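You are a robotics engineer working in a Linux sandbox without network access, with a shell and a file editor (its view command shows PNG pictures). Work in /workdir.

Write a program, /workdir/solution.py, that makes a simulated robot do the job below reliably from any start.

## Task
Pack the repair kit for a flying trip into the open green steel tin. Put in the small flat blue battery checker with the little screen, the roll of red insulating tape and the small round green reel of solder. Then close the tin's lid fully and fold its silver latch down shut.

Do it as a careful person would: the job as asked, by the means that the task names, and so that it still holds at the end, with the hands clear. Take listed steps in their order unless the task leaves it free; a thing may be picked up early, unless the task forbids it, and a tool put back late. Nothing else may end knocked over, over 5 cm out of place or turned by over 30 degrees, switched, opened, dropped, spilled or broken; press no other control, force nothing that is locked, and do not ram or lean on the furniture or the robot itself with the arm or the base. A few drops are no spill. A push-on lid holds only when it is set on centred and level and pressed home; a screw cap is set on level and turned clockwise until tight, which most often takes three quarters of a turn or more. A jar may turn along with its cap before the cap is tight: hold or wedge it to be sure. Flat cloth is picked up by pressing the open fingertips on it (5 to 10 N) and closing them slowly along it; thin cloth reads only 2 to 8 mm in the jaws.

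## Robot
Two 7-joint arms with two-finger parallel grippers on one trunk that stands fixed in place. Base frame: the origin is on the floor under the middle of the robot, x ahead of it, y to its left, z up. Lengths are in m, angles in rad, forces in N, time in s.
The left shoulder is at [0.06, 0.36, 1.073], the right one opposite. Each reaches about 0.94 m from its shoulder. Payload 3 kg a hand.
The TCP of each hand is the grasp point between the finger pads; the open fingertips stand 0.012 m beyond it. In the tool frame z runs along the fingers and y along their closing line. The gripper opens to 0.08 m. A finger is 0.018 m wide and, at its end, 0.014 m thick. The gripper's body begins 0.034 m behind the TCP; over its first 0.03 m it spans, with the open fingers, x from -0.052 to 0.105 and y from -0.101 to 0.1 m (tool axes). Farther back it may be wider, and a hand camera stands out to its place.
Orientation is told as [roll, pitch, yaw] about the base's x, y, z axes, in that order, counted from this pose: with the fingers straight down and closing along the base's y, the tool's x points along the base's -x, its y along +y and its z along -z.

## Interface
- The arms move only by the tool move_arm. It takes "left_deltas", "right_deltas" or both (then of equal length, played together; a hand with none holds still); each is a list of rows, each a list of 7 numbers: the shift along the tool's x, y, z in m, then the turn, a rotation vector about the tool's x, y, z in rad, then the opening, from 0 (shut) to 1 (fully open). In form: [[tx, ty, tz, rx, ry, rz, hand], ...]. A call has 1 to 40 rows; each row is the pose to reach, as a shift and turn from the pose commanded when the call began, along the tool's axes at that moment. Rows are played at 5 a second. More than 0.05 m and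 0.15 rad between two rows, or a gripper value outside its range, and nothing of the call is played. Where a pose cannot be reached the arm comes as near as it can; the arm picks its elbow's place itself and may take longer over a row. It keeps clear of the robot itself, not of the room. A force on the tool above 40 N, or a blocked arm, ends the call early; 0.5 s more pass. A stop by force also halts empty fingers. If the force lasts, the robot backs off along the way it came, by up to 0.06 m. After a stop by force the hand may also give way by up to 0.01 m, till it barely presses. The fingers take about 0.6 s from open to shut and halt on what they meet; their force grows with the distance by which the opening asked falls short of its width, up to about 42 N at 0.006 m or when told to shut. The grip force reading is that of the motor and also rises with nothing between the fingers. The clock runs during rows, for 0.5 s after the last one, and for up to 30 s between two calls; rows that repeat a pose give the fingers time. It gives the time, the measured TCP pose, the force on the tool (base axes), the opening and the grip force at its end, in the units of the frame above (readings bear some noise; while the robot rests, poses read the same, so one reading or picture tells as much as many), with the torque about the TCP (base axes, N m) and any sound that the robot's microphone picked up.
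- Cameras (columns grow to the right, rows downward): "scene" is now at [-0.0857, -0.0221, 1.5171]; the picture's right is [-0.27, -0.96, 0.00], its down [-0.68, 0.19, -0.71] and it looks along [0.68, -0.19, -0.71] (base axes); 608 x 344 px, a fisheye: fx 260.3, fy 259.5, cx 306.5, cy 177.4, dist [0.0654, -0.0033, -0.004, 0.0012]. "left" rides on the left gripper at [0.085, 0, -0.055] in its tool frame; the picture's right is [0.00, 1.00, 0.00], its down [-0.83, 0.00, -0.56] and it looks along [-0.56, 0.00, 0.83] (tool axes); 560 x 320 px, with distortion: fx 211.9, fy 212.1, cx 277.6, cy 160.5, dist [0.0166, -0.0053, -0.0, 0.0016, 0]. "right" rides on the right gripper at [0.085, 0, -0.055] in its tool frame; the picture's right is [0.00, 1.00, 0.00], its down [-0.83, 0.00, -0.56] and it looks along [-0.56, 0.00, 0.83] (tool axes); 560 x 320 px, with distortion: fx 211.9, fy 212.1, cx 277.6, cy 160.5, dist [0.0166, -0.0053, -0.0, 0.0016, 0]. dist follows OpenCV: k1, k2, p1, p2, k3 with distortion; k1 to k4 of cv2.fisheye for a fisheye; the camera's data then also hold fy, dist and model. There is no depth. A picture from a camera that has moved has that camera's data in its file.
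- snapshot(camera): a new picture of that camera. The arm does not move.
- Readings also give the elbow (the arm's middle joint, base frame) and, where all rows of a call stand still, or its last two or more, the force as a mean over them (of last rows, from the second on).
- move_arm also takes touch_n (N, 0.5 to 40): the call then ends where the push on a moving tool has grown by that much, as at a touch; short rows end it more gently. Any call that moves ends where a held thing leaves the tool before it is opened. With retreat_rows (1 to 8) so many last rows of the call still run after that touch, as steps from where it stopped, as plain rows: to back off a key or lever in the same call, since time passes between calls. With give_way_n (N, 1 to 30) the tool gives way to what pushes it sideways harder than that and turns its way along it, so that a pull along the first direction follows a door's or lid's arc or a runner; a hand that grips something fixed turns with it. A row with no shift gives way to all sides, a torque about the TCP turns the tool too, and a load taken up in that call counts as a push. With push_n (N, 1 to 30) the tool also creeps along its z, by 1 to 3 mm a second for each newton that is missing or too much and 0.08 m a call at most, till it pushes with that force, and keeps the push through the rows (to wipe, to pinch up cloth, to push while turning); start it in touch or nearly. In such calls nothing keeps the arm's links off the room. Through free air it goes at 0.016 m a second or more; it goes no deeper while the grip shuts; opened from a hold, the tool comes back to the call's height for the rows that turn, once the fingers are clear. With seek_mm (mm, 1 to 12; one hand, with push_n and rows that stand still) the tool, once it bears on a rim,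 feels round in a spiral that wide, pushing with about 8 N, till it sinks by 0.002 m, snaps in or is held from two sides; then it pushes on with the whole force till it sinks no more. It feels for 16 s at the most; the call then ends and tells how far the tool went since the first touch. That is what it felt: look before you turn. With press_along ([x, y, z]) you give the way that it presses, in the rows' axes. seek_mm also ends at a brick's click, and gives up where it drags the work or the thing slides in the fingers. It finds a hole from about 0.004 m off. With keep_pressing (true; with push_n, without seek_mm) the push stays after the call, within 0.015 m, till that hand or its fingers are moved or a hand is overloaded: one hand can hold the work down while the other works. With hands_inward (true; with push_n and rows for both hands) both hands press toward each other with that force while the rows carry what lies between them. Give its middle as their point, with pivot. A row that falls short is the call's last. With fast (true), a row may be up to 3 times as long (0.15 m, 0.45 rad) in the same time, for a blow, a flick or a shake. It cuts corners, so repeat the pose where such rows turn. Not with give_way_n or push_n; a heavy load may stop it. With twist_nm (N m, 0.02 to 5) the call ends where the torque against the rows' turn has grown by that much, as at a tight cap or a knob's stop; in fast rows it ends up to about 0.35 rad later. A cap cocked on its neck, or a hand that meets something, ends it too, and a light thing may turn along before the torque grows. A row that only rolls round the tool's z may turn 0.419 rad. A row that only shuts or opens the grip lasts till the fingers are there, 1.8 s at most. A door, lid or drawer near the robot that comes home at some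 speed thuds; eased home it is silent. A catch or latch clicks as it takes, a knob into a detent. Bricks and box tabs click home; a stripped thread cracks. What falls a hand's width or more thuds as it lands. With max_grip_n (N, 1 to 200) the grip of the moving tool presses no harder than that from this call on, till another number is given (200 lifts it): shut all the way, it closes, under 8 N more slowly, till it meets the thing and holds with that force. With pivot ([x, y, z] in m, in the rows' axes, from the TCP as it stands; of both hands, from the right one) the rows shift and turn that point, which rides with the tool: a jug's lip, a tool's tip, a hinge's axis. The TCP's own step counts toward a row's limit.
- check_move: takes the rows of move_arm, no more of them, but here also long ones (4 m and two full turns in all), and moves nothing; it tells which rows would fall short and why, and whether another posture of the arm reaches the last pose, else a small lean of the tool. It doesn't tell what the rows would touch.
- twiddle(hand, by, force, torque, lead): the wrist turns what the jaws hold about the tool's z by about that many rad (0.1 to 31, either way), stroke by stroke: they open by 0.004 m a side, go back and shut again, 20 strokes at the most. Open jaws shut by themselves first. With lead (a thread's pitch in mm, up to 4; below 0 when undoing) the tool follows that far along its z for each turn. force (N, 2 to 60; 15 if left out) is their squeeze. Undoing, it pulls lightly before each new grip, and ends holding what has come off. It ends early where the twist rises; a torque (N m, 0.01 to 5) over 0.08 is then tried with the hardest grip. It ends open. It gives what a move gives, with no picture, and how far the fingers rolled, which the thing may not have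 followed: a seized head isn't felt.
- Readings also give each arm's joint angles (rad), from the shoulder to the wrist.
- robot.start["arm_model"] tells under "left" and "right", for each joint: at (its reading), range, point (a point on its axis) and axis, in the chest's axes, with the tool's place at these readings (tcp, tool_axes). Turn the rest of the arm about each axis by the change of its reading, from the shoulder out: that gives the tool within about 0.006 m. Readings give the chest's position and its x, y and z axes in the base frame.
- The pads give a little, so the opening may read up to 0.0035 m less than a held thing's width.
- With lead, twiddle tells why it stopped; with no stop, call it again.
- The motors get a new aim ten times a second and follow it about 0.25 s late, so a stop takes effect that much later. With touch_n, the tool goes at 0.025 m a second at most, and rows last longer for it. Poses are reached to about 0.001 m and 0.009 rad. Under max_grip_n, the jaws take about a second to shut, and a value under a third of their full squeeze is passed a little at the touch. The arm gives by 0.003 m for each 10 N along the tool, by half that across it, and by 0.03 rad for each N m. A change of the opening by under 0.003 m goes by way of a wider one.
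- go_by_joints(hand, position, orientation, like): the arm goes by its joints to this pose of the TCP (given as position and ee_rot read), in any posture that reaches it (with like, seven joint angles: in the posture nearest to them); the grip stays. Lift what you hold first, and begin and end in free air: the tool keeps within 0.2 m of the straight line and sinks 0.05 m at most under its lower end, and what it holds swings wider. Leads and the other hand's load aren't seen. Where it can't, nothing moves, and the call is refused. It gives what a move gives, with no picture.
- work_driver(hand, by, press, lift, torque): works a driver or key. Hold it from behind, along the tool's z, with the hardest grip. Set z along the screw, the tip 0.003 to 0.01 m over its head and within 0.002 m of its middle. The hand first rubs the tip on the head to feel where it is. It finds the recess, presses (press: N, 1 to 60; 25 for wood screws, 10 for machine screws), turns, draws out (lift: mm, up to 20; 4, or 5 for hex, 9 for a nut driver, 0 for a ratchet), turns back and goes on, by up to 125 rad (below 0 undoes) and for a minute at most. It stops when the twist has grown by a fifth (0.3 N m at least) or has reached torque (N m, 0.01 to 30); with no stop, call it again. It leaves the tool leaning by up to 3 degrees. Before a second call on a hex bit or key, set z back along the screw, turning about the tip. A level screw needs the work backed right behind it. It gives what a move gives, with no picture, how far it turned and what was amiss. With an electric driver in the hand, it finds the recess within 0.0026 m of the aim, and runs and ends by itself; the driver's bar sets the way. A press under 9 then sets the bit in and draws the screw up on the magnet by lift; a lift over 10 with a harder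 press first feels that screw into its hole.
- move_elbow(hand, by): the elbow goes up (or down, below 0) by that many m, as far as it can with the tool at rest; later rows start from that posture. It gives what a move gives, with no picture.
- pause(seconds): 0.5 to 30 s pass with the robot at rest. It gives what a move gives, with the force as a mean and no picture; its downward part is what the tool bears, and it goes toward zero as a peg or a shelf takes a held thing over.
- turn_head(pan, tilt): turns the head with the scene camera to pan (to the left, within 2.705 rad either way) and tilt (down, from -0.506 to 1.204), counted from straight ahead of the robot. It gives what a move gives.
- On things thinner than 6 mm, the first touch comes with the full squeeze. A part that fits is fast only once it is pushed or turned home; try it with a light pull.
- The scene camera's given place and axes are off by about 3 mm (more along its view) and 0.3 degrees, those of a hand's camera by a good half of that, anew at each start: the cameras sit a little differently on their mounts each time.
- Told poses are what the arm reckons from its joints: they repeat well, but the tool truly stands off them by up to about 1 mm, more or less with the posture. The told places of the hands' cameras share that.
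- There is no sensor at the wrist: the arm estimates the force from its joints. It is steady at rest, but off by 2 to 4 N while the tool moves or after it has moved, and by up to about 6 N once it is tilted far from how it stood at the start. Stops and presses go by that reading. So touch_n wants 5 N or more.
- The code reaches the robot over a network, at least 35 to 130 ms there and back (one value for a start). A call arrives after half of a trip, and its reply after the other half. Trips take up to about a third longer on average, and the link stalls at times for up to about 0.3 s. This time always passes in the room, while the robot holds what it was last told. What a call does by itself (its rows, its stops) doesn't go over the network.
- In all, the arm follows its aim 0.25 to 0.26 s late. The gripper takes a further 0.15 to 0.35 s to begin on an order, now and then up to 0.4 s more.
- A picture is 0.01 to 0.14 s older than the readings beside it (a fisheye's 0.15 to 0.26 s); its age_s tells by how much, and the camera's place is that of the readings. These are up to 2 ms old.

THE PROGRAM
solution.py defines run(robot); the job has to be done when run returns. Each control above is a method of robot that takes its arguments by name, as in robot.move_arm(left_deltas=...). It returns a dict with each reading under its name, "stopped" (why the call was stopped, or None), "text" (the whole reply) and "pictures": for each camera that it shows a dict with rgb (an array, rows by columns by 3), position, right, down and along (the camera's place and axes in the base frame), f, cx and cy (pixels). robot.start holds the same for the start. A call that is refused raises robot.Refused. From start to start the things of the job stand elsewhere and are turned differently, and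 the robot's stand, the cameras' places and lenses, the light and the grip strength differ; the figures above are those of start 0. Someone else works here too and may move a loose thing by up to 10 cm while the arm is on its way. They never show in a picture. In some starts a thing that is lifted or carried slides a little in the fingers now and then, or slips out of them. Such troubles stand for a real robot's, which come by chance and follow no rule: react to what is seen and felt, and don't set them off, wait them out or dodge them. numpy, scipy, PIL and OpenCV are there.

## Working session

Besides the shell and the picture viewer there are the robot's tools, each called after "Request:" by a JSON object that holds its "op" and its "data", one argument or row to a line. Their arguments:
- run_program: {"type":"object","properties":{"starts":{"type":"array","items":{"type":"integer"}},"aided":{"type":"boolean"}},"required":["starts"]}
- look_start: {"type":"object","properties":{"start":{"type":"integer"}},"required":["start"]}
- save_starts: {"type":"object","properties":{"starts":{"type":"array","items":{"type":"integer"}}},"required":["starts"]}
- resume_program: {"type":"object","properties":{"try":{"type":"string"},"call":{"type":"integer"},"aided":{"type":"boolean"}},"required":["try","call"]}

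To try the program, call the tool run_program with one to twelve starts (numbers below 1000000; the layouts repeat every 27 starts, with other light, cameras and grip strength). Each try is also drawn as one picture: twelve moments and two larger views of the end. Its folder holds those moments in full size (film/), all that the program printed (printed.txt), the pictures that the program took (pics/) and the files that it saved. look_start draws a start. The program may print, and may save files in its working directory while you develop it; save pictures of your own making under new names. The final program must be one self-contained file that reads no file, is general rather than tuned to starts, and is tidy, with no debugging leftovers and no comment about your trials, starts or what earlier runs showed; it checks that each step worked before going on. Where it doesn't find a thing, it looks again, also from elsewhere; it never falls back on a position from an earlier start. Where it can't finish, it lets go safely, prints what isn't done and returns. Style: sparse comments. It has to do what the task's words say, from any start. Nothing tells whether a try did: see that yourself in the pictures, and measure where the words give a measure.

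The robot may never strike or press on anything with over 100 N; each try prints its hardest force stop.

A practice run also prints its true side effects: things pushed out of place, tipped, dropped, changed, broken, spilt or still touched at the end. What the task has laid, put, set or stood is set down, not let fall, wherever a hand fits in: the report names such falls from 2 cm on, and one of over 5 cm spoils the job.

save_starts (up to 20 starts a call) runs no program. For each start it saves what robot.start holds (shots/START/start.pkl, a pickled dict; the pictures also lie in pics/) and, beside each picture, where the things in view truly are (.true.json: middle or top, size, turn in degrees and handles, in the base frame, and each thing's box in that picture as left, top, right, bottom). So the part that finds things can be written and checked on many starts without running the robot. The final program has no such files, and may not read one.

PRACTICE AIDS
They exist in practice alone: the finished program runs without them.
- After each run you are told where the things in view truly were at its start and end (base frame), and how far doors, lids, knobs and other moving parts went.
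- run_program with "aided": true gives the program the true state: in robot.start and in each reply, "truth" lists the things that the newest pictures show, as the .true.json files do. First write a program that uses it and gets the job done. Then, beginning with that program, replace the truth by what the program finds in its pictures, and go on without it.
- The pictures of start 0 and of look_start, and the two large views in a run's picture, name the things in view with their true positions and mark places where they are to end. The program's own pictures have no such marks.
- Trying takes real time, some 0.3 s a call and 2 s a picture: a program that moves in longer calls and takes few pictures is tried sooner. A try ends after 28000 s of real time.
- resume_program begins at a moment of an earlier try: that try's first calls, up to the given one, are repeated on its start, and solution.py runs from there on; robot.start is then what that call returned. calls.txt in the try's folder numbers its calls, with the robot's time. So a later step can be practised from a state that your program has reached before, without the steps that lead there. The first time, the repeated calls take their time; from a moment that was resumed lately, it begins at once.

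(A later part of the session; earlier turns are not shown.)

```bash
cd /workdir; cat src/d_see.py; cat dev/lg.py; cat dev/hook.py; grep -n "view#" runs/024_start260/dev.log | head -50
```

```text
# ---------------------------------------------------------------- seeing

BENCH_TINT, BENCH_LEVEL = np.array([0.14, -0.13]), 0.25


def chroma(rgb):
    rgb = np.maximum(rgb, 0) + 4
    return np.log(rgb[..., (0, 2)] / rgb[..., 1:2])


def likeness(kind, tone):
    """How well colours, as log red/green and blue/green against the bench's, suit a kind of thing."""
    a, b = tone[..., 0], tone[..., 1]
    green = -(a + b) / 2
    if kind == "tin":
        return ramp(green, 0.05, 0.16) * ramp(a, 0.06, -0.08)
    if kind == "reel":
        return ramp(green, 0.15, 0.28) * ramp(b - a, 0.15, 0.35)
    if kind == "tape":
        return ramp(a, 0.2, 0.45) * ramp(b + 0.2 * a, -0.22, -0.07)
    if kind == "port":
        return ramp(b, -0.2, -0.5) * ramp(a, 0.5, 0.3)
    return ramp(b - a, 0.25, 0.45) * ramp(b, 0.03, 0.12)


class View:
    """One picture with its camera, and which of its pixels the robot itself covers."""

    def __init__(self, picture, spheres, tint, bench_top):
        self.eye = np.array(picture["position"], float)
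        self.axes = np.array([picture[key] for key in ("right", "down", "along")], float).T
        self.focal = np.array([picture["f"], picture.get("fy", picture["f"])])
        self.middle = np.array([picture["cx"], picture["cy"]]) - 0.5
        self.dist = np.array(picture.get("dist", np.zeros(5)), float)
        self.fisheye = picture.get("model") == "fisheye"
        self.rgb = np.asarray(picture["rgb"], np.float32)
        self.rays = self._rays()
        self.covered = self._covered(*spheres)
        smooth = cv2.GaussianBlur(self.rgb, (0, 0), 0.8)
        self.light, tone = smooth.mean(-1), chroma(smooth)
        self.tint, self.bench_light = self._bench_colour(tone, tint, bench_top)
        self.tone = tone - self.tint
        self.green = likeness("tin", self.tone)[..., None].astype(np.float32)

    def marked(self, name):
        """The picture's colours, with their likeness to the thing's as a fourth channel."""
        return np.dstack([self.rgb * BENCH_LEVEL / self.bench_light, likeness(name, self.tone)]).astype(np.float32)

    def _rays(self):
        height, width = self.rgb.shape[:2]
        lens = np.array([[self.focal[0], 0, self.middle[0]], [0, self.focal[1], self.middle[1]], [0, 0, 1]])
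        pixels = grid(np.arange(height), np.arange(width))[:, None, ::-1].copy()
        flat = (cv2.fisheye if self.fisheye else cv2).undistortPoints(pixels, lens, self.dist).reshape(height, width, 2)
        return (unit(np.dstack([flat, np.ones((height, width))])) @ self.axes.T).astype(np.float32)

    def _covered(self, centres, radii):
        far = np.linalg.norm(centres - self.eye, axis=-1)
        apart = far > radii + 0.035
        cone = np.cos(np.arcsin(radii[apart] / far[apart]) + 0.012)
        coarse = (self.rays[::4, ::4] @ unit(centres[apart] - self.eye).T > cone).any(-1)
        covered = cv2.resize(coarse.astype(np.uint8), self.rgb.shape[1::-1], interpolation=cv2.INTER_NEAREST) > 0
        return covered | (self.rays @ self.axes[:, 2] < np.cos(rad(62)))

    def at_height(self, z):
        """The point at this height that each pixel looks at."""
        return self.eye + self.rays * (z - self.eye[2]) / np.minimum(self.rays[..., 2:], -0.05)

    def _bench_colour(self, tone, tint, bench_top):
        """The commonest dark colour on a region of the map, near the last known one."""
        dark = (self.light > 15) & (self.light < 95) & ~self.covered & on_map(bench_top, self.at_height(BENCH_HEIGHT))
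        tones, lights, found = tone[dark], self.light[dark], tint
        for width in (0.08, 0.08, 0.06, 0.05, 0.05, 0.05):
            weights = np.exp(-((tones - found) ** 2).sum(-1) / (2 * width ** 2))
            if weights.sum() < 500:
                return tint, 50.0
            found = weights @ tones / weights.sum()
        return found, weights @ lights / weights.sum()

    def pixels(self, P):
        x, y, z = np.moveaxis((P - self.eye) @ self.axes, -1, 0)
        k, r = self.dist, np.hypot(x, y) + 1e-9
        if self.fisheye:
            t = np.arctan2(r, z)
            r_out = t * np.polyval([*k[::-1], 1], t * t)
        else:
            t = np.minimum(r / np.maximum(z, 1e-6), 2.0)
            r_out = t * np.polyval([k[4], k[1], k[0], 1], t * t)
        return self.middle + self.focal * np.stack([x, y], -1) * (r_out / r)[..., None]

    def sample(self, image, P, tin=None):
        """The image's values at these points, and which of the points can be seen."""
        uv = np.round(self.pixels(P)).astype(int)
        u, v = np.moveaxis(np.clip(uv, 0, np.array(self.light.shape[::-1]) - 1), -1, 0)
        seen = (u == uv[..., 0]) & (v == uv[..., 1]) & ~self.covered[v, u]
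        return image[v, u], seen & ~tin.hides(self.eye, P) if tin else seen

    def outside(self, rays, corners):
        """The angle by which rays miss a convex body; below zero where they meet it."""
        d = (corners - self.eye) @ self.axes
        d[:, 2] = np.maximum(d[:, 2], 0.005)
        hull = d[cv2.convexHull((d[:, :2] / d[:, 2:]).astype(np.float32), returnPoints=False)[:, 0]]
        sides = unit(np.cross(np.roll(hull, -1, 0), hull)) @ self.axes.T
        return (sides.astype(np.float32) @ rays.T).max(0)


class Patch:
    """The pixels of a view on and round a model, about a cell apart."""

    def __init__(self, view, image, bodies, cell, margin, tin=None):
        self.view = view
        corners = np.vstack(bodies)
        self.far = np.linalg.norm(corners.mean(0) - view.eye)
        stride = max(1, int(cell * view.focal[0] / self.far))
        self.soft = (0.35 + 0.25 * stride) / view.focal[0]
        if stride > 1:
            image = cv2.GaussianBlur(image, (0, 0), 0.4 * stride).reshape(image.shape)
        rays = view.rays[::stride, ::stride].reshape(-1, 3)
        toward = unit(corners - view.eye)
        axis = unit(toward.mean(0))
        near = np.flatnonzero(rays @ axis > np.cos(np.arccos((toward @ axis).min()) + margin / self.far))
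        near = near[np.min([view.outside(rays[near], body) for body in bodies], 0) < margin / self.far]
        keep = ~view.covered[::stride, ::stride].ravel()[near]
        if tin:
            keep &= ~tin.hides(view.eye, view.eye + rays[near] * (corners[:, 2].mean() - view.eye[2]) / rays[near, 2:])
        self.share = keep.mean() * view.sample(view.light, corners)[1].mean() if len(near) else 0.0
        self.rays = rays[near[keep]]
        self.values = image[::stride, ::stride].reshape(len(rays), -1)[near[keep]]

    def layers(self, parts):
        """How much of each pixel shows the background and each of the parts, painted in order."""
        layers, rest = [], 1.0
        for corners in parts[::-1]:
            cover = 0.5 - 0.5 * np.tanh(self.view.outside(self.rays, corners) / (2 * self.soft))
            layers.append(cover * rest)
            rest = rest * (1 - cover)
        return np.stack([rest] + layers[::-1], -1)

    def paint(self, parts, outline=False):
        """The parts' colours that match the picture best, what is left over, and a weight for each pixel."""
        layers, weights = self.layers(parts), np.ones(len(self.rays))
        colours = np.c_[[0.0] + [1.0] * len(parts)]
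        for _ in range(1 if outline else 2):
            if not outline:
                A, mean = layers.T * weights, self.values.mean(0)
                colours = np.linalg.solve(A @ layers + 0.1 * np.eye(len(A)), A @ self.values + 0.1 * mean)
            rest = self.values - layers @ colours
            weights = 1 / (1 + 4 * (rest ** 2).sum(-1))
        return colours, rest, 4 * weights


def align(patches, model, place, steps, rounds, outline=False):
    """Move a model's place, in the coordinates with a step other than zero, till it matches the patches."""
    free = np.diag(steps)[np.flatnonzero(steps)]
    for _ in range(rounds):
        parts, nudged = model(place), [model(place + 0.3 * step) for step in free]
        H, g = 0.3 * np.eye(len(free)), np.zeros(len(free))
        for patch in patches:
            paints, rest, weights = patch.paint(parts, outline)
            J = np.stack([patch.layers(other) @ paints - patch.values + rest for other in nudged]) / 0.3
            weighted = (J * weights[:, None]).reshape(len(free), -1)
            H += weighted @ J.reshape(len(free), -1).T
            g += weighted @ rest.ravel()
        move = 1.5 * np.linalg.solve(H, g)
        place = place + move / max(1, np.abs(move).max() / 6) @ free
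        if np.abs(move).max() < 0.05:
            break
    return place


def overlap(patches, parts):
    """How far the outline of the parts agrees with what the patches mark, from 0 to 1."""
    both, either = 0.0, 1e-6
    for patch in patches:
        model = 1 - patch.layers(parts)[:, :1]
        both, either = both + np.minimum(model, patch.values).sum(), either + np.maximum(model, patch.values).sum()
    return both / either


def drum(radius, heights):
    ring = 1.006 * radius * turn(2, np.arange(16) * np.pi / 8)[:, :, 0]
    return np.vstack([ring + z * EZ for z in heights])


# Each thing's whole body first, then its top and what is on that, with their usual colours.
LOOKS = {
    "checker": [(grid((-0.031, 0.031), (-0.044, 0.044), (0, 0.019)), (20, 30, 45)),
                (grid((-0.031, 0.031), (-0.044, 0.044), [0.019]), (50, 75, 100)),
                (grid((-0.026, 0.026), (-0.039, -0.031), [0.019]), (115, 130, 145)),
                (grid((-0.024, 0.024), (-0.024, 0.002), [0.02]), (160, 180, 160)),
                (grid((-0.0105, 0.0105), (0.021, 0.035), (0.02, 0.026)), (170, 135, 55))],
    "tape": [(drum(0.031, (0, 0.019)), (70, 10, 10)), (drum(0.031, [0.019]), (150, 40, 35)),
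             (drum(0.021, [0.019]), (170, 125, 100)), (drum(0.016, [0.019]), (18, 14, 10))],
    "reel": [(drum(0.024, (0, 0.022)), (45, 60, 50)), (drum(0.024, [0.022]), (50, 105, 75))],
}
BENCH_RGB = (46, 40, 35)
TIN_BODY = grid((-TIN_X, TIN_X), (-TIN_Y, TIN_Y), (0, TIN_H))
TIN_LID = grid((-TIN_X, TIN_X), (-0.132, 0), (-0.001, 0.002))
CELL = 0.004
MAP = CELL * grid(np.arange(-25, 290), np.arange(-290, 290)).reshape(315, 580, 2)
IN_REACH = (np.hypot(MAP[..., 0] - 0.06, np.abs(MAP[..., 1]) - 0.36) < 0.95) & (np.hypot(*MAP.T).T > 0.3)
AT_ARMS_LENGTH = np.abs(np.hypot(*MAP.T).T - 0.75) < 0.17


def plane(z):
    return np.dstack([MAP, np.full(MAP.shape[:2], z)])


def on_map(values, P):
    cell = np.clip(np.round((P[..., :2] - MAP[0, 0]) / CELL).astype(int), 0, np.array(values.shape) - 1)
    return values[cell[..., 0], cell[..., 1]]


def peaks(score, least, apart, count):
    """The map's cells with the highest scores."""
    top = (score == ndimage.maximum_filter(score, int(2 * apart / CELL) + 1)) & (score > least) & IN_REACH
    return [tuple(cell) for cell in np.argwhere(top)[np.argsort(-score[top])[:count]]]


def tin_model(place):
    tin = Tin(*place)
    return [tin.world(TIN_BODY), tin.on_lid(TIN_LID)]


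def tin_patches(views, place, cell, margin):
    patches = [Patch(view, view.green, tin_model(place), cell, margin) for view in views]
    return [patch for patch in patches if len(patch.rays) > 60]


def fit_tin(views, place, level=False):
    """The place (x, y, z, yaw, lid angle) that suits the views best near the one given, and the match."""
    steps = np.array([0.002, 0.002, 0.002 * level, 0.02, 0])
    for cell, margin in ((0.01, 0.04), (0.005, 0.02), (0.003, 0.012)):
        patches = tin_patches(views, place, cell, margin)
        place = align(patches, tin_model, place, steps * cell / 0.005, 8, outline=True)
    return place, overlap(patches, tin_model(place))


def find_tin(views, bench, lid=LID_OPEN):
    green, seen = np.array([view.sample(view.green[..., 0], plane(bench + 0.08)) for view in views]).swapaxes(0, 1)
    score = ndimage.gaussian_filter((green * seen).sum(0) / np.maximum(seen.sum(0), 1), 0.04 / CELL)
    found = []
    for cell in peaks(score, 0.2, 0.07, 3):
        starts = [np.array([*MAP[cell], bench, yaw, lid]) for yaw in rad(np.arange(0, 360, 20))]
        patches = tin_patches(views, starts[0] * [1, 1, 1, 1, 0], 0.018, 0.2)
        for start in starts:
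            place = align(patches, tin_model, start, np.array([0.007, 0.007, 0, 0.05, 0]), 6, outline=True)
            found.append((overlap(patches, tin_model(place)), place))
        if max(match for match, _ in found) > 0.7:
            break
    best = sorted(found, key=lambda pair: -pair[0])[:3]
    return max((fit_tin(views, place, level=len(views) > 1) for _, place in best), key=lambda pair: pair[1],
               default=(None, 0.0))


def lid_standing(views, tin):
    """How green it is where only an open lid would show, or None where the views cannot tell."""
    upper_part = grid(np.linspace(-0.09, 0.09, 19), np.linspace(-0.12, -0.03, 10), [0])
    points, shown = tin.hinged(LID_OPEN, LATCH_OPEN).on_lid(upper_part), []
    for view in views:
        green, seen = view.sample(view.green[..., 0], points)
        shown += list(green[seen & (view.outside(unit(points - view.eye), tin.world(TIN_BODY)) > 0.015)])
    return np.mean(shown) if len(shown) > 20 else None


def thing_model(name):
    return lambda place: [place[:3] + part @ turn(2, place[3]).T for part, _ in LOOKS[name]]


def template(name, yaw):
    """The thing on the bench as seen from above, at the map's scale."""
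    half = int((np.abs(LOOKS[name][0][0] @ turn(2, yaw).T).max() + 0.008) / CELL)
    image = np.full((8 * half + 4, 8 * half + 4, 3), BENCH_RGB, np.float32)
    for part, colour in LOOKS[name]:
        corners = (part @ turn(2, yaw).T)[:, 1::-1] * 4 / CELL + 4 * half + 1.5
        cv2.fillConvexPoly(image, cv2.convexHull(np.round(corners).astype(np.int32)), colour)
    return cv2.GaussianBlur(cv2.resize(image, None, fx=0.25, fy=0.25, interpolation=cv2.INTER_AREA), (0, 0), 0.6)


def contrasts(image):
    """Colours with their differences stressed over their brightness."""
    return (image - 0.6 * image.mean(-1, keepdims=True)).astype(np.float32)


def spot(view, name, z, tin, region):
    """Places in a region of the map where the view looks most like the thing."""
    image, seen = view.sample(cv2.GaussianBlur(view.rgb, (0, 0), 0.6), plane(z + 0.02), tin)
    image = contrasts(np.where(seen[..., None], image, np.array(BENCH_RGB) * view.bench_light / 45))
    yaws = rad(np.arange(0, 360, 20)) if name == "checker" else [0.0]
    scores = []
    for yaw in yaws:
        pattern = contrasts(template(name, yaw))
        padded = cv2.copyMakeBorder(image, *[len(pattern) // 2] * 4, cv2.BORDER_REPLICATE)
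        scores.append(cv2.matchTemplate(padded, pattern, cv2.TM_CCOEFF_NORMED))
    tone, _ = view.sample(view.tone, plane(z + 0.02))
    coloured = ndimage.uniform_filter(likeness(name, tone) * seen, 13) > 0.08
    best, score = np.argmax(scores, 0), np.max(scores, 0) * coloured * region
    return [(score[cell], np.array([*MAP[cell], z, yaws[best[cell]]])) for cell in peaks(score, 0.3, 0.025, 3)]


def thing_match(patch, name, place):
    """How well shape and colours in the patch suit the thing, from 0 to 1."""
< truncated lines 304-380 >
...   """The place and the height of a thing that stands on edge, or None."""
    fits = [(0.0, None, 0.0)]
    for image, middle in blots(view, name, tin.origin[2], region):
        patch = Patch(view, image, [middle + drum(0.06, (0, 0.09))], 0.003, 0.01, tin)
        for body, yaw in itertools.product(stances(name), rad(np.arange(0, 180, 30))):
            fits.append(fit_outline(patch, body, np.r_[middle, yaw]))
    match, place, height = max(fits, key=lambda fit: fit[0])
    return (place, height) if match > 0.7 and height > 0.03 else None


def seen_in_tin(view, name, tin, z):
    """The share of a thing's top that shows in the tin by its colour, and the middle of that."""
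    points = tin.world(grid(np.arange(-0.106, 0.107, 0.002), np.arange(-0.062, 0.063, 0.002), [z]))
    values, seen = view.sample(likeness(name, view.tone), points, tin)
    shown = (values > 0.6) & seen
    width, length, _ = SIZES[name]
    return shown.sum() * 0.002 ** 2 / (width * length), points[shown].mean(0) if shown.any() else None


class Bench:
    """A map of the bench top: where it ends, where it is bare and where clutter stands."""

    def __init__(self, views, tin, things):
        self.z = tin.origin[2]
        plain, known = self._plainness(views, tin, things, plane(self.z))
        # The top of a thing shows behind its true place, so look a little above the bench as well.
        over = self._plainness(views, tin, things, plane(self.z + 0.02))
        bare, clear = (ndimage.median_filter((values > 0.5) | ~seen, 3) for values, seen in ((plain, known), over))
        bare &= known
        away = np.linalg.norm(MAP - tin.origin[:2], axis=-1)
        labels, _ = ndimage.label(ndimage.binary_opening(bare & (plain > 0.75) & (away < 0.7), iterations=7))
        cells = np.argwhere(np.isin(labels, labels[(away < 0.35) & (labels > 0)]) | (away < 0.06))
        top = np.zeros(bare.shape, np.uint8)
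        cv2.fillConvexPoly(top, cv2.convexHull(cells[:, ::-1].astype(np.int32)), 1)
        self.inside = CELL * ndimage.distance_transform_edt(top)
        behind = MAP @ unit(tin.origin[:2]) > np.linalg.norm(tin.origin[:2]) + 0.1
        bare &= clear
        self.clutter = CELL * ndimage.distance_transform_edt(~(known & ~bare & ((self.inside > 0.012) | behind)))
        self.room = np.minimum(CELL * ndimage.distance_transform_edt(bare), self.inside)

    @staticmethod
    def _plainness(views, tin, things, points):
        """How far the views show the bench's own colour at the points, and where they can tell."""
        votes, weight = 0.0, 1e-6
        for view in views:
            a, b = view.tone[..., 0], view.tone[..., 1]
            light = view.light / view.bench_light
            plain = (np.abs(a + b) < 0.13) & (b - a > -0.13) & (b - a < 0.33) & (light > 0.42) & (light < 2)
            values, seen = view.sample(plain, points, tin)
            rays = unit(points - view.eye).reshape(-1, 3)
            for name, place in things.items():
                seen &= view.outside(rays, thing_model(name)(place)[0]).reshape(seen.shape) > 0.025
            seen = seen * (view.eye[2] - points[..., 2]) / np.linalg.norm(points - view.eye, axis=-1) ** 4
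            votes, weight = votes + values * seen, weight + seen
        plain, known = votes / weight, weight > 0.05
        for place in things.values():
            under = ~known & (np.linalg.norm(MAP - place[:2], axis=-1) < 0.085)
            plain[under], known[under] = 1, True
        return plain, known

    def off_bench(self, P):
        return ramp(on_map(self.inside, P), 0.06, 0.01)

    def harm(self, P, tin):
        """How bad a fall from these points would be: from high up, on the rim, into clutter or off the bench."""
        out, height = box_distance(tin.local(P)[..., :2], 0, (TIN_X, TIN_Y)), P[..., 2] - self.z
        high = 3 * np.maximum(height - 0.11, 0) * (0.5 + 0.7 * ramp(on_map(self.inside, P), 0.25, 0.08))
        on_rim = ramp(out, 0.08, 0.04) * (0.7 + 4 * np.maximum(height - TIN_H, 0))
        cluttered = 0.3 * ramp(on_map(self.room, P), 0.05, 0.02)
        return ramp(out, -0.025, -0.005) * (high + on_rim + cluttered + self.off_bench(P))

    def gaps(self, P, things):
        """The distances from points to the bench's edge, to clutter and to each of these things."""
        gaps = [np.linalg.norm(P[..., :2] - place[:2], axis=-1) - SIZES[name][1] / 2 for name, place in things.items()]
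        return [on_map(self.inside, P), on_map(self.clutter, P)] + gaps

    def free(self, P, things):
        """How far round the points the bench is known to be bare."""
        return np.min([on_map(self.room, P)] + self.gaps(P, things), 0)

    def crowding(self, poses, width):
        """A cost for the low parts of the hand that come over clutter."""
        centres, radii = tool_spheres(poses[..., :3], axes_of(poses), width)
        over = ramp(radii - on_map(self.clutter, centres), -0.006, 0.004)
        return (over * np.interp(centres[..., 2] - radii - self.z, (0.01, 0.03, 0.08), (6, 2, 0))).max(-1)
import sys,pickle,time,os,glob; sys.path.insert(0,'/workdir/dev')
os.system('/workdir/dev/build.sh /tmp/all%d.py'%os.getpid()); exec(compile(open('/tmp/all%d.py'%os.getpid()).read(),'/tmp/all%d.py'%os.getpid(),'exec'))
np.set_printoptions(suppress=True,linewidth=200,precision=3)
NM={'checker':'pack checker','tape':'insulating tape','reel':'solder reel'}
def load(run): return pickle.load(open(f'/workdir/runs/{run}/log.pkl','rb'))
def rgb(e): return cv2.imdecode(e['pic']['rgb'],1)
def mkview(e,top=None,tint=None):
    return View(dict(e['pic'],rgb=rgb(e)),e['spheres'],e['tint'] if tint is None else tint,AT_ARMS_LENGTH if top is None else top)
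def true_tin(e):
    t=e['truth']['steel battery tin']; l=e['truth'].get('battery tin lid',{}).get('now',98)
    return Tin(*(np.array([*t['centre'][:2],0.9])+turn(2,rad(t['yaw']))@[0,0.003,0]),rad(t['yaw']),rad(l))
def true_place(e,n):
    t=e['truth'][NM[n]]; return np.array([*t['centre'][:2],0.9,rad(t['yaw'])])
def sheet(ims,cols,out='/tmp/s.png',labels=None):
    h=max(i.shape[0] for i in ims); w=max(i.shape[1] for i in ims); rows=-(-len(ims)//cols)
    S=np.zeros((rows*h,cols*w,3),np.uint8)
    for k,i in enumerate(ims):
        i=np.clip(i,0,255).astype(np.uint8).copy()
        if labels: cv2.putText(i,str(labels[k]),(3,14),0,0.45,(255,255,0),1)
        S[k//cols*h:k//cols*h+i.shape[0],k%cols*w:k%cols*w+i.shape[1]]=i
    cv2.imwrite(out,S[...,::-1])
if __name__=='__main__':
    ims=[];lab=[]
    for a in sys.argv[2:]:
        r,ks=a.split(':'); L=load(r)
        for k in ks.split(','): ims.append(255*(rgb(L[int(k)])/255)**0.7); lab.append(f'{r}#{k}')
    sheet(ims,int(sys.argv[1]),labels=lab)


# ======== DEV ONLY
import threading, os, sys, time, pickle, traceback
def _dev():
    global run, find_upright, fit_tin, fit_thing, lid_standing
    plain_run = run
    import builtins
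    FH = open('dev.log', 'w')
    def print(*a, **k): builtins.print(*a, file=FH, flush=True)
    def loud(*a): print(*a); builtins.print(*a)
    globals()['print'] = loud
    TR = {}; LOG = []; T0 = time.time(); JOB = []
    NM = {'checker': 'pack checker', 'tape': 'insulating tape', 'reel': 'solder reel'}
    def tin_truth():
        t = TR.get('steel battery tin')
        if not t: return None
        c = np.array([*t['centre'][:2], 0.9]) + turn(2, rad(t['yaw'])) @ [0, 0.003 if TR.get('battery tin lid', {}).get('now', 98) > -99 else 0, 0]
        return np.r_[c, rad(t['yaw'])]
    def tin_err(p):
        c = tin_truth()
        if c is None: return ''
        return f"err(tin xyz)={((p[:3]-c[:3])@turn(2,c[3])*1000).round(1)} {np.degrees(wrap(p[3]-c[3])):+.1f} lid={TR.get('battery tin lid',{}).get('now')} latch={TR.get('battery tin latch',{}).get('now')}"
    def thing_err(name, p):
        t = TR.get(NM[name])
        if not t or p is None: return ''
        return f"err={((p[:2]-t['centre'][:2])*1000).round(1)} {np.degrees(wrap(p[3]-rad(t['yaw']))) if name=='checker' else 0:+.0f} true={t['centre']}"
    call0 = Body.call
    def call(self, control, **a):
        r = call0(self, control, **a)
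        for t in r.get('truth') or []: TR[t['name']] = t
        if control in ('move_arm', 'go_by_joints'):
            h = a.get('hand') or ('left' if 'left_deltas' in a else 'right')
            heard = [l for l in r['text'].splitlines() if l.startswith('heard')]
            opts = {k: v for k, v in a.items() if k.endswith('_n')}
            ex = f"rows={len(a[h+'_deltas'])}" if control == 'move_arm' else f"dq={np.abs(np.array(a['like'])-r[h+'_joint angles']).max():.2f}"
            print(f"      {r['time_s']:.1f} {control[:4]} {h} {ex} {opts or ''} p={r[h+'_position']} r={np.degrees(r[h+'_ee_rot']).round().tolist()} F={r[h+'_wrist_force']} w={r[h+'_width']} {str(r['stopped'])[:60] if r['stopped'] else ''} {heard or ''}")
        return r
    Body.call = call
    view0 = Body.view
    def view(self, camera, picture=None, held=np.zeros((0, 3))):
        given = picture is not None
        picture = picture or self.call("snapshot", camera=camera)["pictures"][camera]
        if given:
            for t in self.robot.start.get('truth') or []: TR[t['name']] = t
        tint = self.tints[camera]
        v = view0(self, camera, picture, held)
        parts = [self.arms[s].spheres(self.joints(s), self.width(s)) for s in HANDS]
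        sp = tuple(np.concatenate(x) for x in zip(*parts, (held, np.full(len(held), 0.022))))
        pic = dict(picture); pic['rgb'] = cv2.imencode('.png', np.asarray(picture['rgb']))[1]
        j = JOB[0]
        LOG.append(dict(cam=camera, pic=pic, spheres=sp, tint=tint, truth=dict(TR), t=self.state['time_s'], stack=[f.name for f in traceback.extract_stack()[-5:-1]],
                        tin=None if j.tin is None else j.tin.place(), things=dict(j.things), poses={s: self.pose(s) for s in HANDS}, q={s: self.joints(s) for s in HANDS},
                        held=j.held and (j.held[0], j.held[1].__dict__, j.held[2])))
        print(f"    view#{len(LOG)-1} {camera} tint={v.tint.round(2)}")
        return v
    Body.view = view
    init0 = Job.__init__
    def init(self, robot): JOB.append(self); init0(self, robot)
    Job.__init__ = init
    ft0 = fit_tin
    def fit_tin(views, place, *a, **k):
        p, m = ft0(views, place, *a, **k); print(f"    fit_tin n={len(views)} m={m:.2f} {p.round(3)} {tin_err(p)}"); return p, m
    fh0 = fit_thing
    def fit_thing(views, name, *a, **k):
        p, m = fh0(views, name, *a, **k)
        if m > 0.25: print(f"    fit_{name} n={len(views)} m={m:.2f} {p.round(3)} {thing_err(name, p)}")
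        return p, m
    fu0 = find_upright
    def find_upright(view, name, *a):
        r = fu0(view, name, *a); print('    upright', name, r, thing_err(name, r and r[0])); return r
    ls0 = lid_standing
    def lid_standing(*a):
        r = ls0(*a); print('    lid_standing', r, TR.get('battery tin lid', {}).get('now')); return r
    def trace(name):
        f0 = getattr(Job, name)
        def f(self, *a, **k):
            print(f"  > {name} {[x for x in a if isinstance(x, str)]} sim={self.body.state['time_s']:.0f} real={time.time()-T0:.0f}")
            r = f0(self, *a, **k)
            if name == 'choose' and r: print(f"    plan {r.side} c={r.cost:.1f} fall={r.fall:.3f} drop={r.drop:.3f} grasp={np.degrees(r.grasp[3:]).round()} goal={self.tin.local(r.goal[:3]).round(3)} {np.degrees(r.goal[3:]).round()} hops={len(r.way)} spot={r.spot}")
            if name == 'lies_in_tin':
                t = TR.get(NM[a[0]]); print(f"    in tin {r} pile={self.pile.round(3)} true={self.tin.local(np.array(t['centre'])).round(3) if t else None}", [round(seen_in_tin(v, a[0], self.tin, self.pile[2])[0], 2) for v in a[1]])
            sys.stdout.flush()
            return r
        setattr(Job, name, f)
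    for n in 'survey search choose take put_in set_down peek drag topple shut_lid fold_latch recover finish lies_in_tin view_of park'.split(): trace(n)
    def dump(): pickle.dump(LOG, open('log.pkl', 'wb'))
    def run(robot):
        def bark():
            loud('WATCHDOG'); sys.stdout.flush(); dump(); os._exit(3)
        dog = threading.Timer(1500, bark); dog.daemon = True; dog.start()
        np.set_printoptions(suppress=True, linewidth=200)
        if 'arm_model' not in robot.start or len(robot.start.get('pictures', {})) < 3:
            r = robot.pause(seconds=0.5); shots = {c: robot.snapshot(camera=c) for c in CAMERAS}
            r['pictures'] = {c: shots[c]['pictures'][c] for c in CAMERAS}; r['truth'] = [t for c in CAMERAS for t in shots[c].get('truth') or []]
            r['arm_model'] = robot.start.get('arm_model') or pickle.load(open('/workdir/shots/74/start.pkl', 'rb'))['arm_model']; robot.start = r
        try: plain_run(robot)
        except Exception: loud(traceback.format_exc()[-600:])
        finally: dog.cancel(); dump(); print(f'real={time.time()-T0:.0f} cpu={time.process_time():.0f}')
_dev()
2:    view#0 scene tint=[ 0.12 -0.16]
3:    view#1 right tint=[ 0.09 -0.08]
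4:    view#2 left tint=[ 0.11 -0.1 ]
10:    view#3 left tint=[ 0.13 -0.11]
11:    view#4 right tint=[ 0.09 -0.07]
12:    view#5 scene tint=[ 0.13 -0.17]
25:    view#6 left tint=[ 0.13 -0.12]
29:    view#7 left tint=[ 0.13 -0.12]
39:    view#8 left tint=[ 0.14 -0.13]
40:    view#9 scene tint=[ 0.14 -0.16]
49:    view#10 left tint=[ 0.14 -0.12]
63:    view#11 right tint=[ 0.09 -0.07]
67:    view#12 right tint=[ 0.09 -0.07]
76:    view#13 right tint=[ 0.09 -0.07]
80:    view#14 right tint=[ 0.09 -0.07]
102:    view#15 left tint=[ 0.12 -0.1 ]
106:    view#16 left tint=[ 0.13 -0.11]
115:    view#17 left tint=[-0.08 -0.26]
116:    view#18 scene tint=[ 0.13 -0.15]
140:    view#19 scene tint=[ 0.13 -0.15]
141:    view#20 left tint=[-0.06 -0.33]
142:    view#21 right tint=[ 0.09 -0.08]
155:    view#22 scene tint=[ 0.12 -0.15]
156:    view#23 left tint=[-0.06 -0.34]
157:    view#24 right tint=[ 0.09 -0.08]
170:    view#25 scene tint=[ 0.13 -0.15]
171:    view#26 left tint=[-0.06 -0.33]
172:    view#27 right tint=[ 0.1  -0.08]
185:    view#28 scene tint=[ 0.13 -0.15]
186:    view#29 left tint=[-0.06 -0.34]
187:    view#30 right tint=[ 0.09 -0.08]
200:    view#31 scene tint=[ 0.12 -0.15]
201:    view#32 left tint=[-0.06 -0.34]
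202:    view#33 right tint=[ 0.09 -0.08]
215:    view#34 scene tint=[ 0.12 -0.15]
216:    view#35 left tint=[-0.06 -0.34]
217:    view#36 right tint=[ 0.1  -0.08]
230:    view#37 scene tint=[ 0.13 -0.15]
231:    view#38 left tint=[-0.06 -0.34]
232:    view#39 right tint=[ 0.09 -0.08]
250:    view#40 left tint=[-0.06 -0.34]
254:    view#41 left tint=[-0.06 -0.34]
265:    view#42 scene tint=[ 0.13 -0.15]
266:    view#43 left tint=[-0.06 -0.33]
267:    view#44 right tint=[ 0.09 -0.08]
280:    view#45 scene tint=[ 0.13 -0.15]
281:    view#46 left tint=[-0.06 -0.33]
282:    view#47 right tint=[ 0.1  -0.08]
295:    view#48 scene tint=[ 0.13 -0.15]
296:    view#49 left tint=[-0.06 -0.33]
```

```bash
cd /workdir; cat src/c_plan.py | head -230; grep -n -B3 -A3 "refused" runs/024_start{251,263,264}/dev.log | cut -c1-260
```

```text
# ---------------------------------------------------------------- planning

TIGHT = 0.0035
TRUNK = np.array([(-0.12, 0, z, 0.1) for z in (1.0, 1.2, 1.4, 1.55)])
CAMERA_AT, CAMERA_AIM = np.array([0.085, 0, -0.055]), unit([-0.45, 0, 0.89])
GRASP_HEIGHT = {"checker": 0.018, "tape": 0.016, "reel": 0.02}
APPROACH, DEEPEST, HIGHEST_FALL = 0.1, 0.052, 0.044
JOINT_WEIGHTS = np.array([1, 1.5, 1, 1.2, 0.6, 0.6, 0.3])
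BATCH = 150


def opening_for(name):
    return min(0.08, SIZES[name][0] + 0.022)


def hops_between(a, b):
    """In how many calls the arm goes from one posture to another."""
    return (np.abs((b - a) * JOINT_WEIGHTS).max(-1) / 0.8).astype(int) + 1


def in_motion(a, b):
    """The postures on the way from a to b at even times, and about how long that takes."""
    hops = hops_between(a, b)
    done, part = np.divmod(np.multiply.outer(np.linspace(0, 1, 23), hops), 1)
    share = (done + np.sin(np.pi / 2 * ramp(part, 0.12, 0.85)) ** 2) / hops
    return a + share[..., None] * (b - a), 0.9 * hops + 1.8 * np.abs(b - a).max(-1)


def thing_spheres(name, place):
    """Centres of spheres of 0.01 m radius round the outline of a thing that lies at place (x, y, z, yaw)."""
    width, length, _ = SIZES[name]
    if name == "checker":
        flat = grid((0.01 - width / 2, width / 2 - 0.01), np.linspace(0.01 - length / 2, length / 2 - 0.01, 5))
    else:
        flat = (width / 2 - 0.01) * turn(2, np.arange(8) * np.pi / 4)[:, :2, 0]
    return place[:3] + np.c_[flat, np.full(len(flat), 0.01)] @ turn(2, place[3]).T


class Space:
    """What one arm has to keep clear of: the bench, the tin, loose things and the rest of the robot."""

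    def __init__(self, arm, tin, things, others, shunned=()):
        self.arm, self.tin, self.things, self.shunned = arm, tin, things, shunned
        centres, radii = others
        self.others = np.vstack([np.c_[centres, radii][radii > 0.02], TRUNK])

    def _gap(self, centres, radii, tin, with_latch):
        index = np.arange(len(radii))
        finger, link = index < 2 * len(FINGER_SPHERES), index >= 2 * len(FINGER_SPHERES) + len(HAND_SPHERES)
        tin = tin or self.tin
        # The camera's stalk may come down onto the rim.
        gap = tin.distance(centres, with_latch) + np.select([radii < 0.006, link], [TIGHT, -0.007], 0)
        gap = np.minimum(gap, centres[..., 2] - tin.origin[2] - np.select([finger, link], [-0.003, 0.07], 0.012))
        for name, place in self.things.items():
            half = np.array(SIZES[name]) / 2
            gap = np.minimum(gap, box_distance((centres - place[:3]) @ turn(2, place[3]), half * EZ, half))
        return (gap - radii).min(-1)

    def tool_gap(self, poses, width, tin=None, with_latch=True):
        return self._gap(*tool_spheres(poses[..., :3], axes_of(poses), width), tin, with_latch)

    def gap(self, q, width, tin=None, with_latch=True, load=None):
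        centres, radii = self.arm.spheres(q, width)
        big = radii > 0.02
        own, other = centres[..., big, :], self.others[:, :3]
        squares = (own ** 2).sum(-1)[..., None] + (other ** 2).sum(-1) - 2 * own @ other.T
        robot = (np.sqrt(np.maximum(squares, 0)) - self.others[:, 3]).min(-1) - radii[big]
        gap = np.minimum(self._gap(centres, radii, tin, with_latch), robot.min(-1) - 0.02)
        if load is not None:
            p, R = self.arm.pose(q)
            gap = np.minimum(gap, self.tin.distance(p[..., None, :] + load @ transposed(R)).min(-1) - 0.01)
        return gap

    def postures(self, poses, width, need, with_latch=True):
        """Clear postures for the poses: joint angles, pose index and awkwardness."""
        usable = np.flatnonzero(self.tool_gap(poses, width, with_latch=with_latch) > need)
        q, index = self.arm.postures(poses[usable])
        # One posture for each pose and band of elbow places is enough.
        side = np.sign(q[:, 4]) * np.round(self.arm.swivel(q) / rad(15))
        awkward = self.awkwardness(q)
        order = np.argsort(awkward)
        keep = order[np.unique((index * 64 + side)[order], return_index=True)[1]]
        keep = keep[self.gap(q[keep], width, with_latch=with_latch) > need]
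        return q[keep], usable[index[keep]], awkward[keep]

    def awkwardness(self, q):
        cost = 0.5 * self.arm.swivel(q) ** 2 + 2 * np.maximum(0.35 - self.arm.slack(q), 0) + 0.1 * np.abs(q[..., 2])
        for failed in self.shunned:
            (p, R), (at, axes) = self.arm.pose(q), self.arm.pose(failed)
            cost = cost + 1.5 * ramp((R * axes).sum((-1, -2)), 2.6, 3) * (np.linalg.norm(p - at, axis=-1) < 0.16)
        return cost

    def sees(self, eyes, target):
        rim = target + 0.025 * np.array([EX, -EX, EY, -EY])
        return ~self.tin.hides(eyes[:, None], rim).any(-1)

    def passable(self, q, keys, width, need, load=None):
        keys = np.c_[np.array(keys)[:, :5], np.unwrap(np.array(keys)[:, 5])]
        path, ok = self.arm.follow(q[None], between(keys, [4] * (len(keys) - 1))[None], 0.02)
        return bool(ok[0] and (self.gap(path[0, 1:], width, load=load) > need).all())

    def waypoints(self, ends, rng):
        """Postures round the second of the ends and turned like it, then others scattered between the two."""
        arm, (start, goal) = self.arm, pose_of(*self.arm.pose(ends))
        far, heading, rise = grid((0.15, 0.2, 0.26), rad(np.arange(0, 360, 20)), (-0.04, 0.01)).T
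        ring = shifted(np.tile(goal, (len(far), 1)), far[:, None] * turn(2, heading)[:, :, 0] + rise[:, None] * EZ)
        share = np.clip(rng.uniform(-0.3, 1.3, (700, 1)), 0, 1)
        q = ends[0] + share * (ends[1] - ends[0]) + rng.normal(size=(700, 7)) * rng.uniform(0, 0.35, (700, 1))
        poses = pose_of(*arm.pose(q))
        rise = rng.uniform(0, 0.55, (700, 1)) ** 2 - 0.03 * share
        poses[:, :3] = start[:3] + share * (goal - start)[:3] + rise * EZ
        poses[:, :2] += rng.normal(size=(700, 2)) * rng.uniform(0, 0.15, (700, 1))
        poses[:, 3:5] *= rng.uniform(0.3, 1, (700, 1))
        q = arm.follow(np.vstack([np.tile(ends[1], (len(ring), 1)), q]), np.vstack([ring, poses])[:, None])[0][:, 0]
        return q[arm.slack(q) > 0.08]

    def route(self, start, goal, width, load=None, bench=None):
        """The cost and the postures of a way through free air, with a load over bare bench if possible; or None."""
        arm, floor, rng = self.arm, self.tin.origin[2], np.random.default_rng(0)
        ends, roomy = np.array([start, goal]), 0.035 if load is None else 0.022
        end_gaps, end_places = np.minimum(self.gap(ends, width, load=load), roomy), arm.pose(ends)[0]
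        reach, lowest = np.hypot(*end_places[:, :2].T).max() + 0.06, min(end_places[:, 2].min(), floor + 0.16) - 0.01

        def clear(q, spare=0.0):
            away = np.abs(q[:, None] - ends).max(-1)
            need = np.minimum((end_gaps - 0.003 + 0.03 * away).min(-1), roomy) + spare
            p, R = arm.pose(q)
            tame = (np.hypot(p[:, 0], p[:, 1]) < reach) & (p[:, 2] > lowest) & (R[:, 2, 2] < -0.35)
            return tame & (self.gap(q, width, load=load) > need)

        def joined(a, b):
            return clear(np.linspace(a, b, int(np.abs(b - a).max() / 0.03) + 3)[1:-1]).all()

        def cost(a, b):
            q, seconds = in_motion(a, b)
            p, R = arm.pose(q)
            dear = 1 + 2 * np.maximum(p[..., 2] - floor - 0.2, 0)
            length = np.linalg.norm(np.diff(p, axis=0), axis=-1).sum(0)
            risk = 0 if load is None else seconds * bench.harm(p + R @ load.mean(0), self.tin).mean(0)
            return 0.08 + risk + length * dear.mean(0) + 0.1 * np.linalg.norm((b - a) * JOINT_WEIGHTS, axis=-1)

        if load is None and joined(start, goal):
            return cost(start, goal), [goal]
        q = self.waypoints(ends, rng)
        nodes = np.vstack([ends, q[clear(q, 0.003)][:300]])
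        apart = np.linalg.norm((nodes[:, None] - nodes) * JOINT_WEIGHTS, axis=-1)
        near = (apart.argsort(1).argsort(1) < 12) | (rng.uniform(size=apart.shape) < 0.01)
        near[:2] = True
        i, j = np.nonzero(np.triu(near | near.T, 1))
        fine = clear((nodes[i] + nodes[j]) / 2)
        graph = np.zeros(apart.shape)
        graph[i[fine], j[fine]] = cost(nodes[i[fine]], nodes[j[fine]])
        proven = set()
        for _ in range(150):
            total, before = dijkstra(graph, directed=False, indices=1, return_predecessors=True)
            if not np.isfinite(total[0]):
                break
            chain = [0]
            while chain[-1] != 1:
                chain.append(before[chain[-1]])
            for edge in {tuple(sorted(pair)) for pair in zip(chain, chain[1:])} - proven:
                if not joined(*nodes[list(edge)]):
                    graph[edge] = 0
                    break
                proven.add(edge)
            else:
                return total[0], list(nodes[chain[1:]])
        return None


class Plan:
    def __init__(self, **fields):
        self.__dict__.update(fields)


def in_batches(cost):
    """Indices of the cheapest options first; later batches also sample the dearer ones."""
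    order = np.argsort(cost)
    order = spread(order[np.isfinite(cost[order])], BATCH, 15 * BATCH)
    return (order[i:i + BATCH] for i in range(0, len(order), BATCH))


def grasp_poses(name, place):
    """Poses that take a thing between the pads, and their costs."""
    pitches = rad([-20, -10, 0, 10, 20, 30, 38])
    if name == "checker":
        side, skew, shift, pitch = grid((-1, 1), rad([-12, 0, 12]), (-0.03, -0.022, -0.008, 0, 0.012, 0.025), pitches).T
        yaw = place[3] + side * np.pi / 2 + skew
        cost = 10 * np.abs(skew) + 25 * np.abs(shift)
    else:
        yaw, shift, pitch = grid(rad(np.arange(0, 360, 15)), [0], pitches).T
        cost = skew = 0 * shift
    at = place[:3] - shift[:, None] * turn(2, yaw - skew)[:, :, 0] + GRASP_HEIGHT[name] * EZ
    return np.c_[at, 0 * yaw, pitch, yaw], cost + 1.2 * np.abs(pitch)


def tin_target(tin, name, pile):
    """Poses that let a thing go deep in the tin; the hand fits only with its camera outside the front wall."""
    rest = pile[2] - tin.origin[2] + GRASP_HEIGHT[name]
    heights = max(rest + 0.003, DEEPEST) + np.array([0, 0.004, 0.008, 0.012, 0.016, 0.021, 0.027])
    options = grid(rad([-8, -4, 0, 4, 8]), rad(np.arange(-24, 10, 3)), (0.04, 0.046, 0.052, 0.058), heights, (0, 1))
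    roll, pitch, wall, z, slant = options[options[:, 1] < 1 - 1.1 * options[:, 4]].T
    poses = np.c_[0 * z, 0 * z, z, roll, pitch, np.full(len(z), np.pi / 2 + tin.yaw)]
    R, depth = tin.axes.T @ axes_of(poses), TIN_H - z
    x = R[:, 0, 2] * (0.034 + np.maximum(depth, 0.034)) / 2
    y = -TIN_Y + (wall - depth * R[:, 2, 0]) / -R[:, 1, 0]
    poses[:, :3] = tin.world(np.c_[x, y, z])
    ways_out = np.c_[0 * z, slant * np.tan(pitch), 1 + 0 * z] @ tin.axes.T
    _, pile_y, pile_z = tin.local(pile)
    cost = np.abs(pitch) + 4 * np.abs(roll) + (5 if pile_z < 0.01 else 30) * np.abs(y - pile_y)
    return Plan(poses=poses, ways_out=ways_out, cost=cost, rest=pile[2], rim=tin.origin[2] + TIN_H, tilt_cost=0.7)


def bench_target(bench, name, place):
    """Poses that set a thing down at a place on the bench."""
    poses, cost = grasp_poses(name, place)
    keep = (np.linalg.norm(poses[:, :2] - place[:2], axis=-1) < 0.001) & (np.abs(poses[:, 4]) < rad(35))
    if name == "checker":
        keep &= np.abs(np.cos(poses[:, 5] - place[3])) < 0.01
    poses = shifted(poses[keep], 0.002 * EZ)
    cost = cost[keep] + bench.crowding(poses, opening_for(name))
    return Plan(poses=poses, ways_out=np.tile(EZ, (len(poses), 1)), cost=cost, rest=place[2], rim=place[2] + TIN_H,
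                tilt_cost=30.0)


def risen(poses, ways, z):
    return shifted(poses, ways * (z - poses[:, 2])[:, None])

runs/024_start251/dev.log-34-      49.4 move left rows=6  p=[0.7813, 0.3693, 1.0185] r=[0.0, 0.0, -3.0] F=[-1.2, -0.1, -1.4] w=0.0615  
runs/024_start251/dev.log-35-      50.5 go_b left dq=0.00  p=[0.7637, 0.2973, 1.1662] r=[9.0, 0.0, -14.0] F=[-1.1, -0.6, -1.2] w=0.0615  
runs/024_start251/dev.log-36-      51.7 go_b left dq=0.02  p=[0.6869, -0.0002, 1.3051] r=[14.0, -19.0, -30.0] F=[0.1, 0.1, -2.9] w=0.0615  
runs/024_start251/dev.log:37:Trouble: go_by_joints was refused (it found no way there; nothing moved).
runs/024_start251/dev.log-38-  > recover [] sim=52 real=92
runs/024_start251/dev.log-39-      54.0 go_b left dq=0.08  p=[0.6871, -0.003, 1.3771] r=[8.0, -50.0, -39.0] F=[-1.2, -1.8, -2.9] w=0.0615  
runs/024_start251/dev.log-40-      55.6 go_b left dq=0.02  p=[0.7812, 0.3701, 1.018] r=[0.0, 0.0, -3.0] F=[-0.7, -0.5, -0.6] w=0.0615  
--
runs/024_start263/dev.log-103-      123.1 move right rows=6  p=[0.7459, -0.3157, 1.0023] r=[0.0, 30.0, -45.0] F=[0.2, -0.5, -1.8] w=0.0615  
runs/024_start263/dev.log-104-      127.5 go_b right dq=0.06  p=[0.7676, -0.3347, 1.1749] r=[0.0, 8.0, 79.0] F=[-0.5, -0.2, -0.2] w=0.0615  
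runs/024_start263/dev.log-105-      129.6 go_b right dq=0.01  p=[0.6882, 0.0143, 1.2603] r=[-14.0, -11.0, 128.0] F=[1.3, 0.5, -0.5] w=0.0615  
runs/024_start263/dev.log:106:Trouble: go_by_joints was refused (it found no way there; nothing moved).
runs/024_start263/dev.log-107-  > recover [] sim=130 real=243
runs/024_start263/dev.log-108-      133.6 go_b right dq=0.02  p=[0.6925, -0.022, 1.334] r=[-8.0, -17.0, 34.0] F=[1.0, 1.0, -1.5] w=0.0615  
runs/024_start263/dev.log:109:Trouble: go_by_joints was refused (it found no way there; nothing moved).
runs/024_start263/dev.log-110-  > recover [] sim=134 real=249
runs/024_start263/dev.log-111-      135.1 go_b right dq=0.01  p=[0.7277, -0.0169, 1.272] r=[4.0, -15.0, 18.0] F=[0.2, 1.0, -0.5] w=0.0615  
runs/024_start263/dev.log-112-      137.2 go_b right dq=0.03  p=[0.7464, -0.3165, 1.0026] r=[0.0, 30.0, -45.0] F=[0.7, 1.1, -1.7] w=0.0615  
--
runs/024_start263/dev.log-144-      179.1 move right rows=12 {'touch_n': 8} p=[0.711, -0.282, 0.9161] r=[0.0, 30.0, -45.0] F=[1.3, 0.9, -1.4] w=0.0801  
runs/024_start263/dev.log-145-      181.0 move right rows=5  p=[0.7106, -0.282, 0.9162] r=[0.0, 30.0, -45.0] F=[1.6, 1.6, -0.5] w=0.0612  
runs/024_start263/dev.log-146-      182.8 move right rows=6  p=[0.744, -0.3165, 1.0027] r=[0.0, 30.0, -45.0] F=[1.4, 1.6, -2.6] w=0.0612  
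runs/024_start263/dev.log:147:Trouble: go_by_joints was refused (it found no way there; nothing moved).
runs/024_start263/dev.log-148-  > recover [] sim=183 real=329
runs/024_start263/dev.log-149-      184.0 go_b right dq=0.01  p=[0.7445, -0.3162, 1.0026] r=[0.0, 30.0, -45.0] F=[1.4, 1.0, -3.0] w=0.0612  
runs/024_start263/dev.log-150-  > set_down [] sim=184 real=331
--
runs/024_start264/dev.log-33-      36.1 move right rows=13 {'touch_n': 8} p=[0.6635, 0.2471, 0.9179] r=[-0.0, 30.0, -84.0] F=[0.3, 1.8, -1.1] w=0.0801  
runs/024_start264/dev.log-34-      38.2 move right rows=5  p=[0.6635, 0.2471, 0.9179] r=[-0.0, 30.0, -84.0] F=[0.6, 2.8, -0.9] w=0.0616  
runs/024_start264/dev.log-35-      40.0 move right rows=6  p=[0.6694, 0.1974, 1.0043] r=[-0.0, 30.0, -84.0] F=[0.5, 0.7, -2.5] w=0.0616  
runs/024_start264/dev.log:36:Trouble: go_by_joints was refused (it found no way there; nothing moved).
runs/024_start264/dev.log-37-  > recover [] sim=40 real=68
runs/024_start264/dev.log-38-      41.1 go_b right dq=0.05  p=[0.6694, 0.1977, 1.0043] r=[-0.0, 30.0, -84.0] F=[0.2, 0.1, -1.7] w=0.0616  
runs/024_start264/dev.log-39-  > set_down [] sim=41 real=70
```

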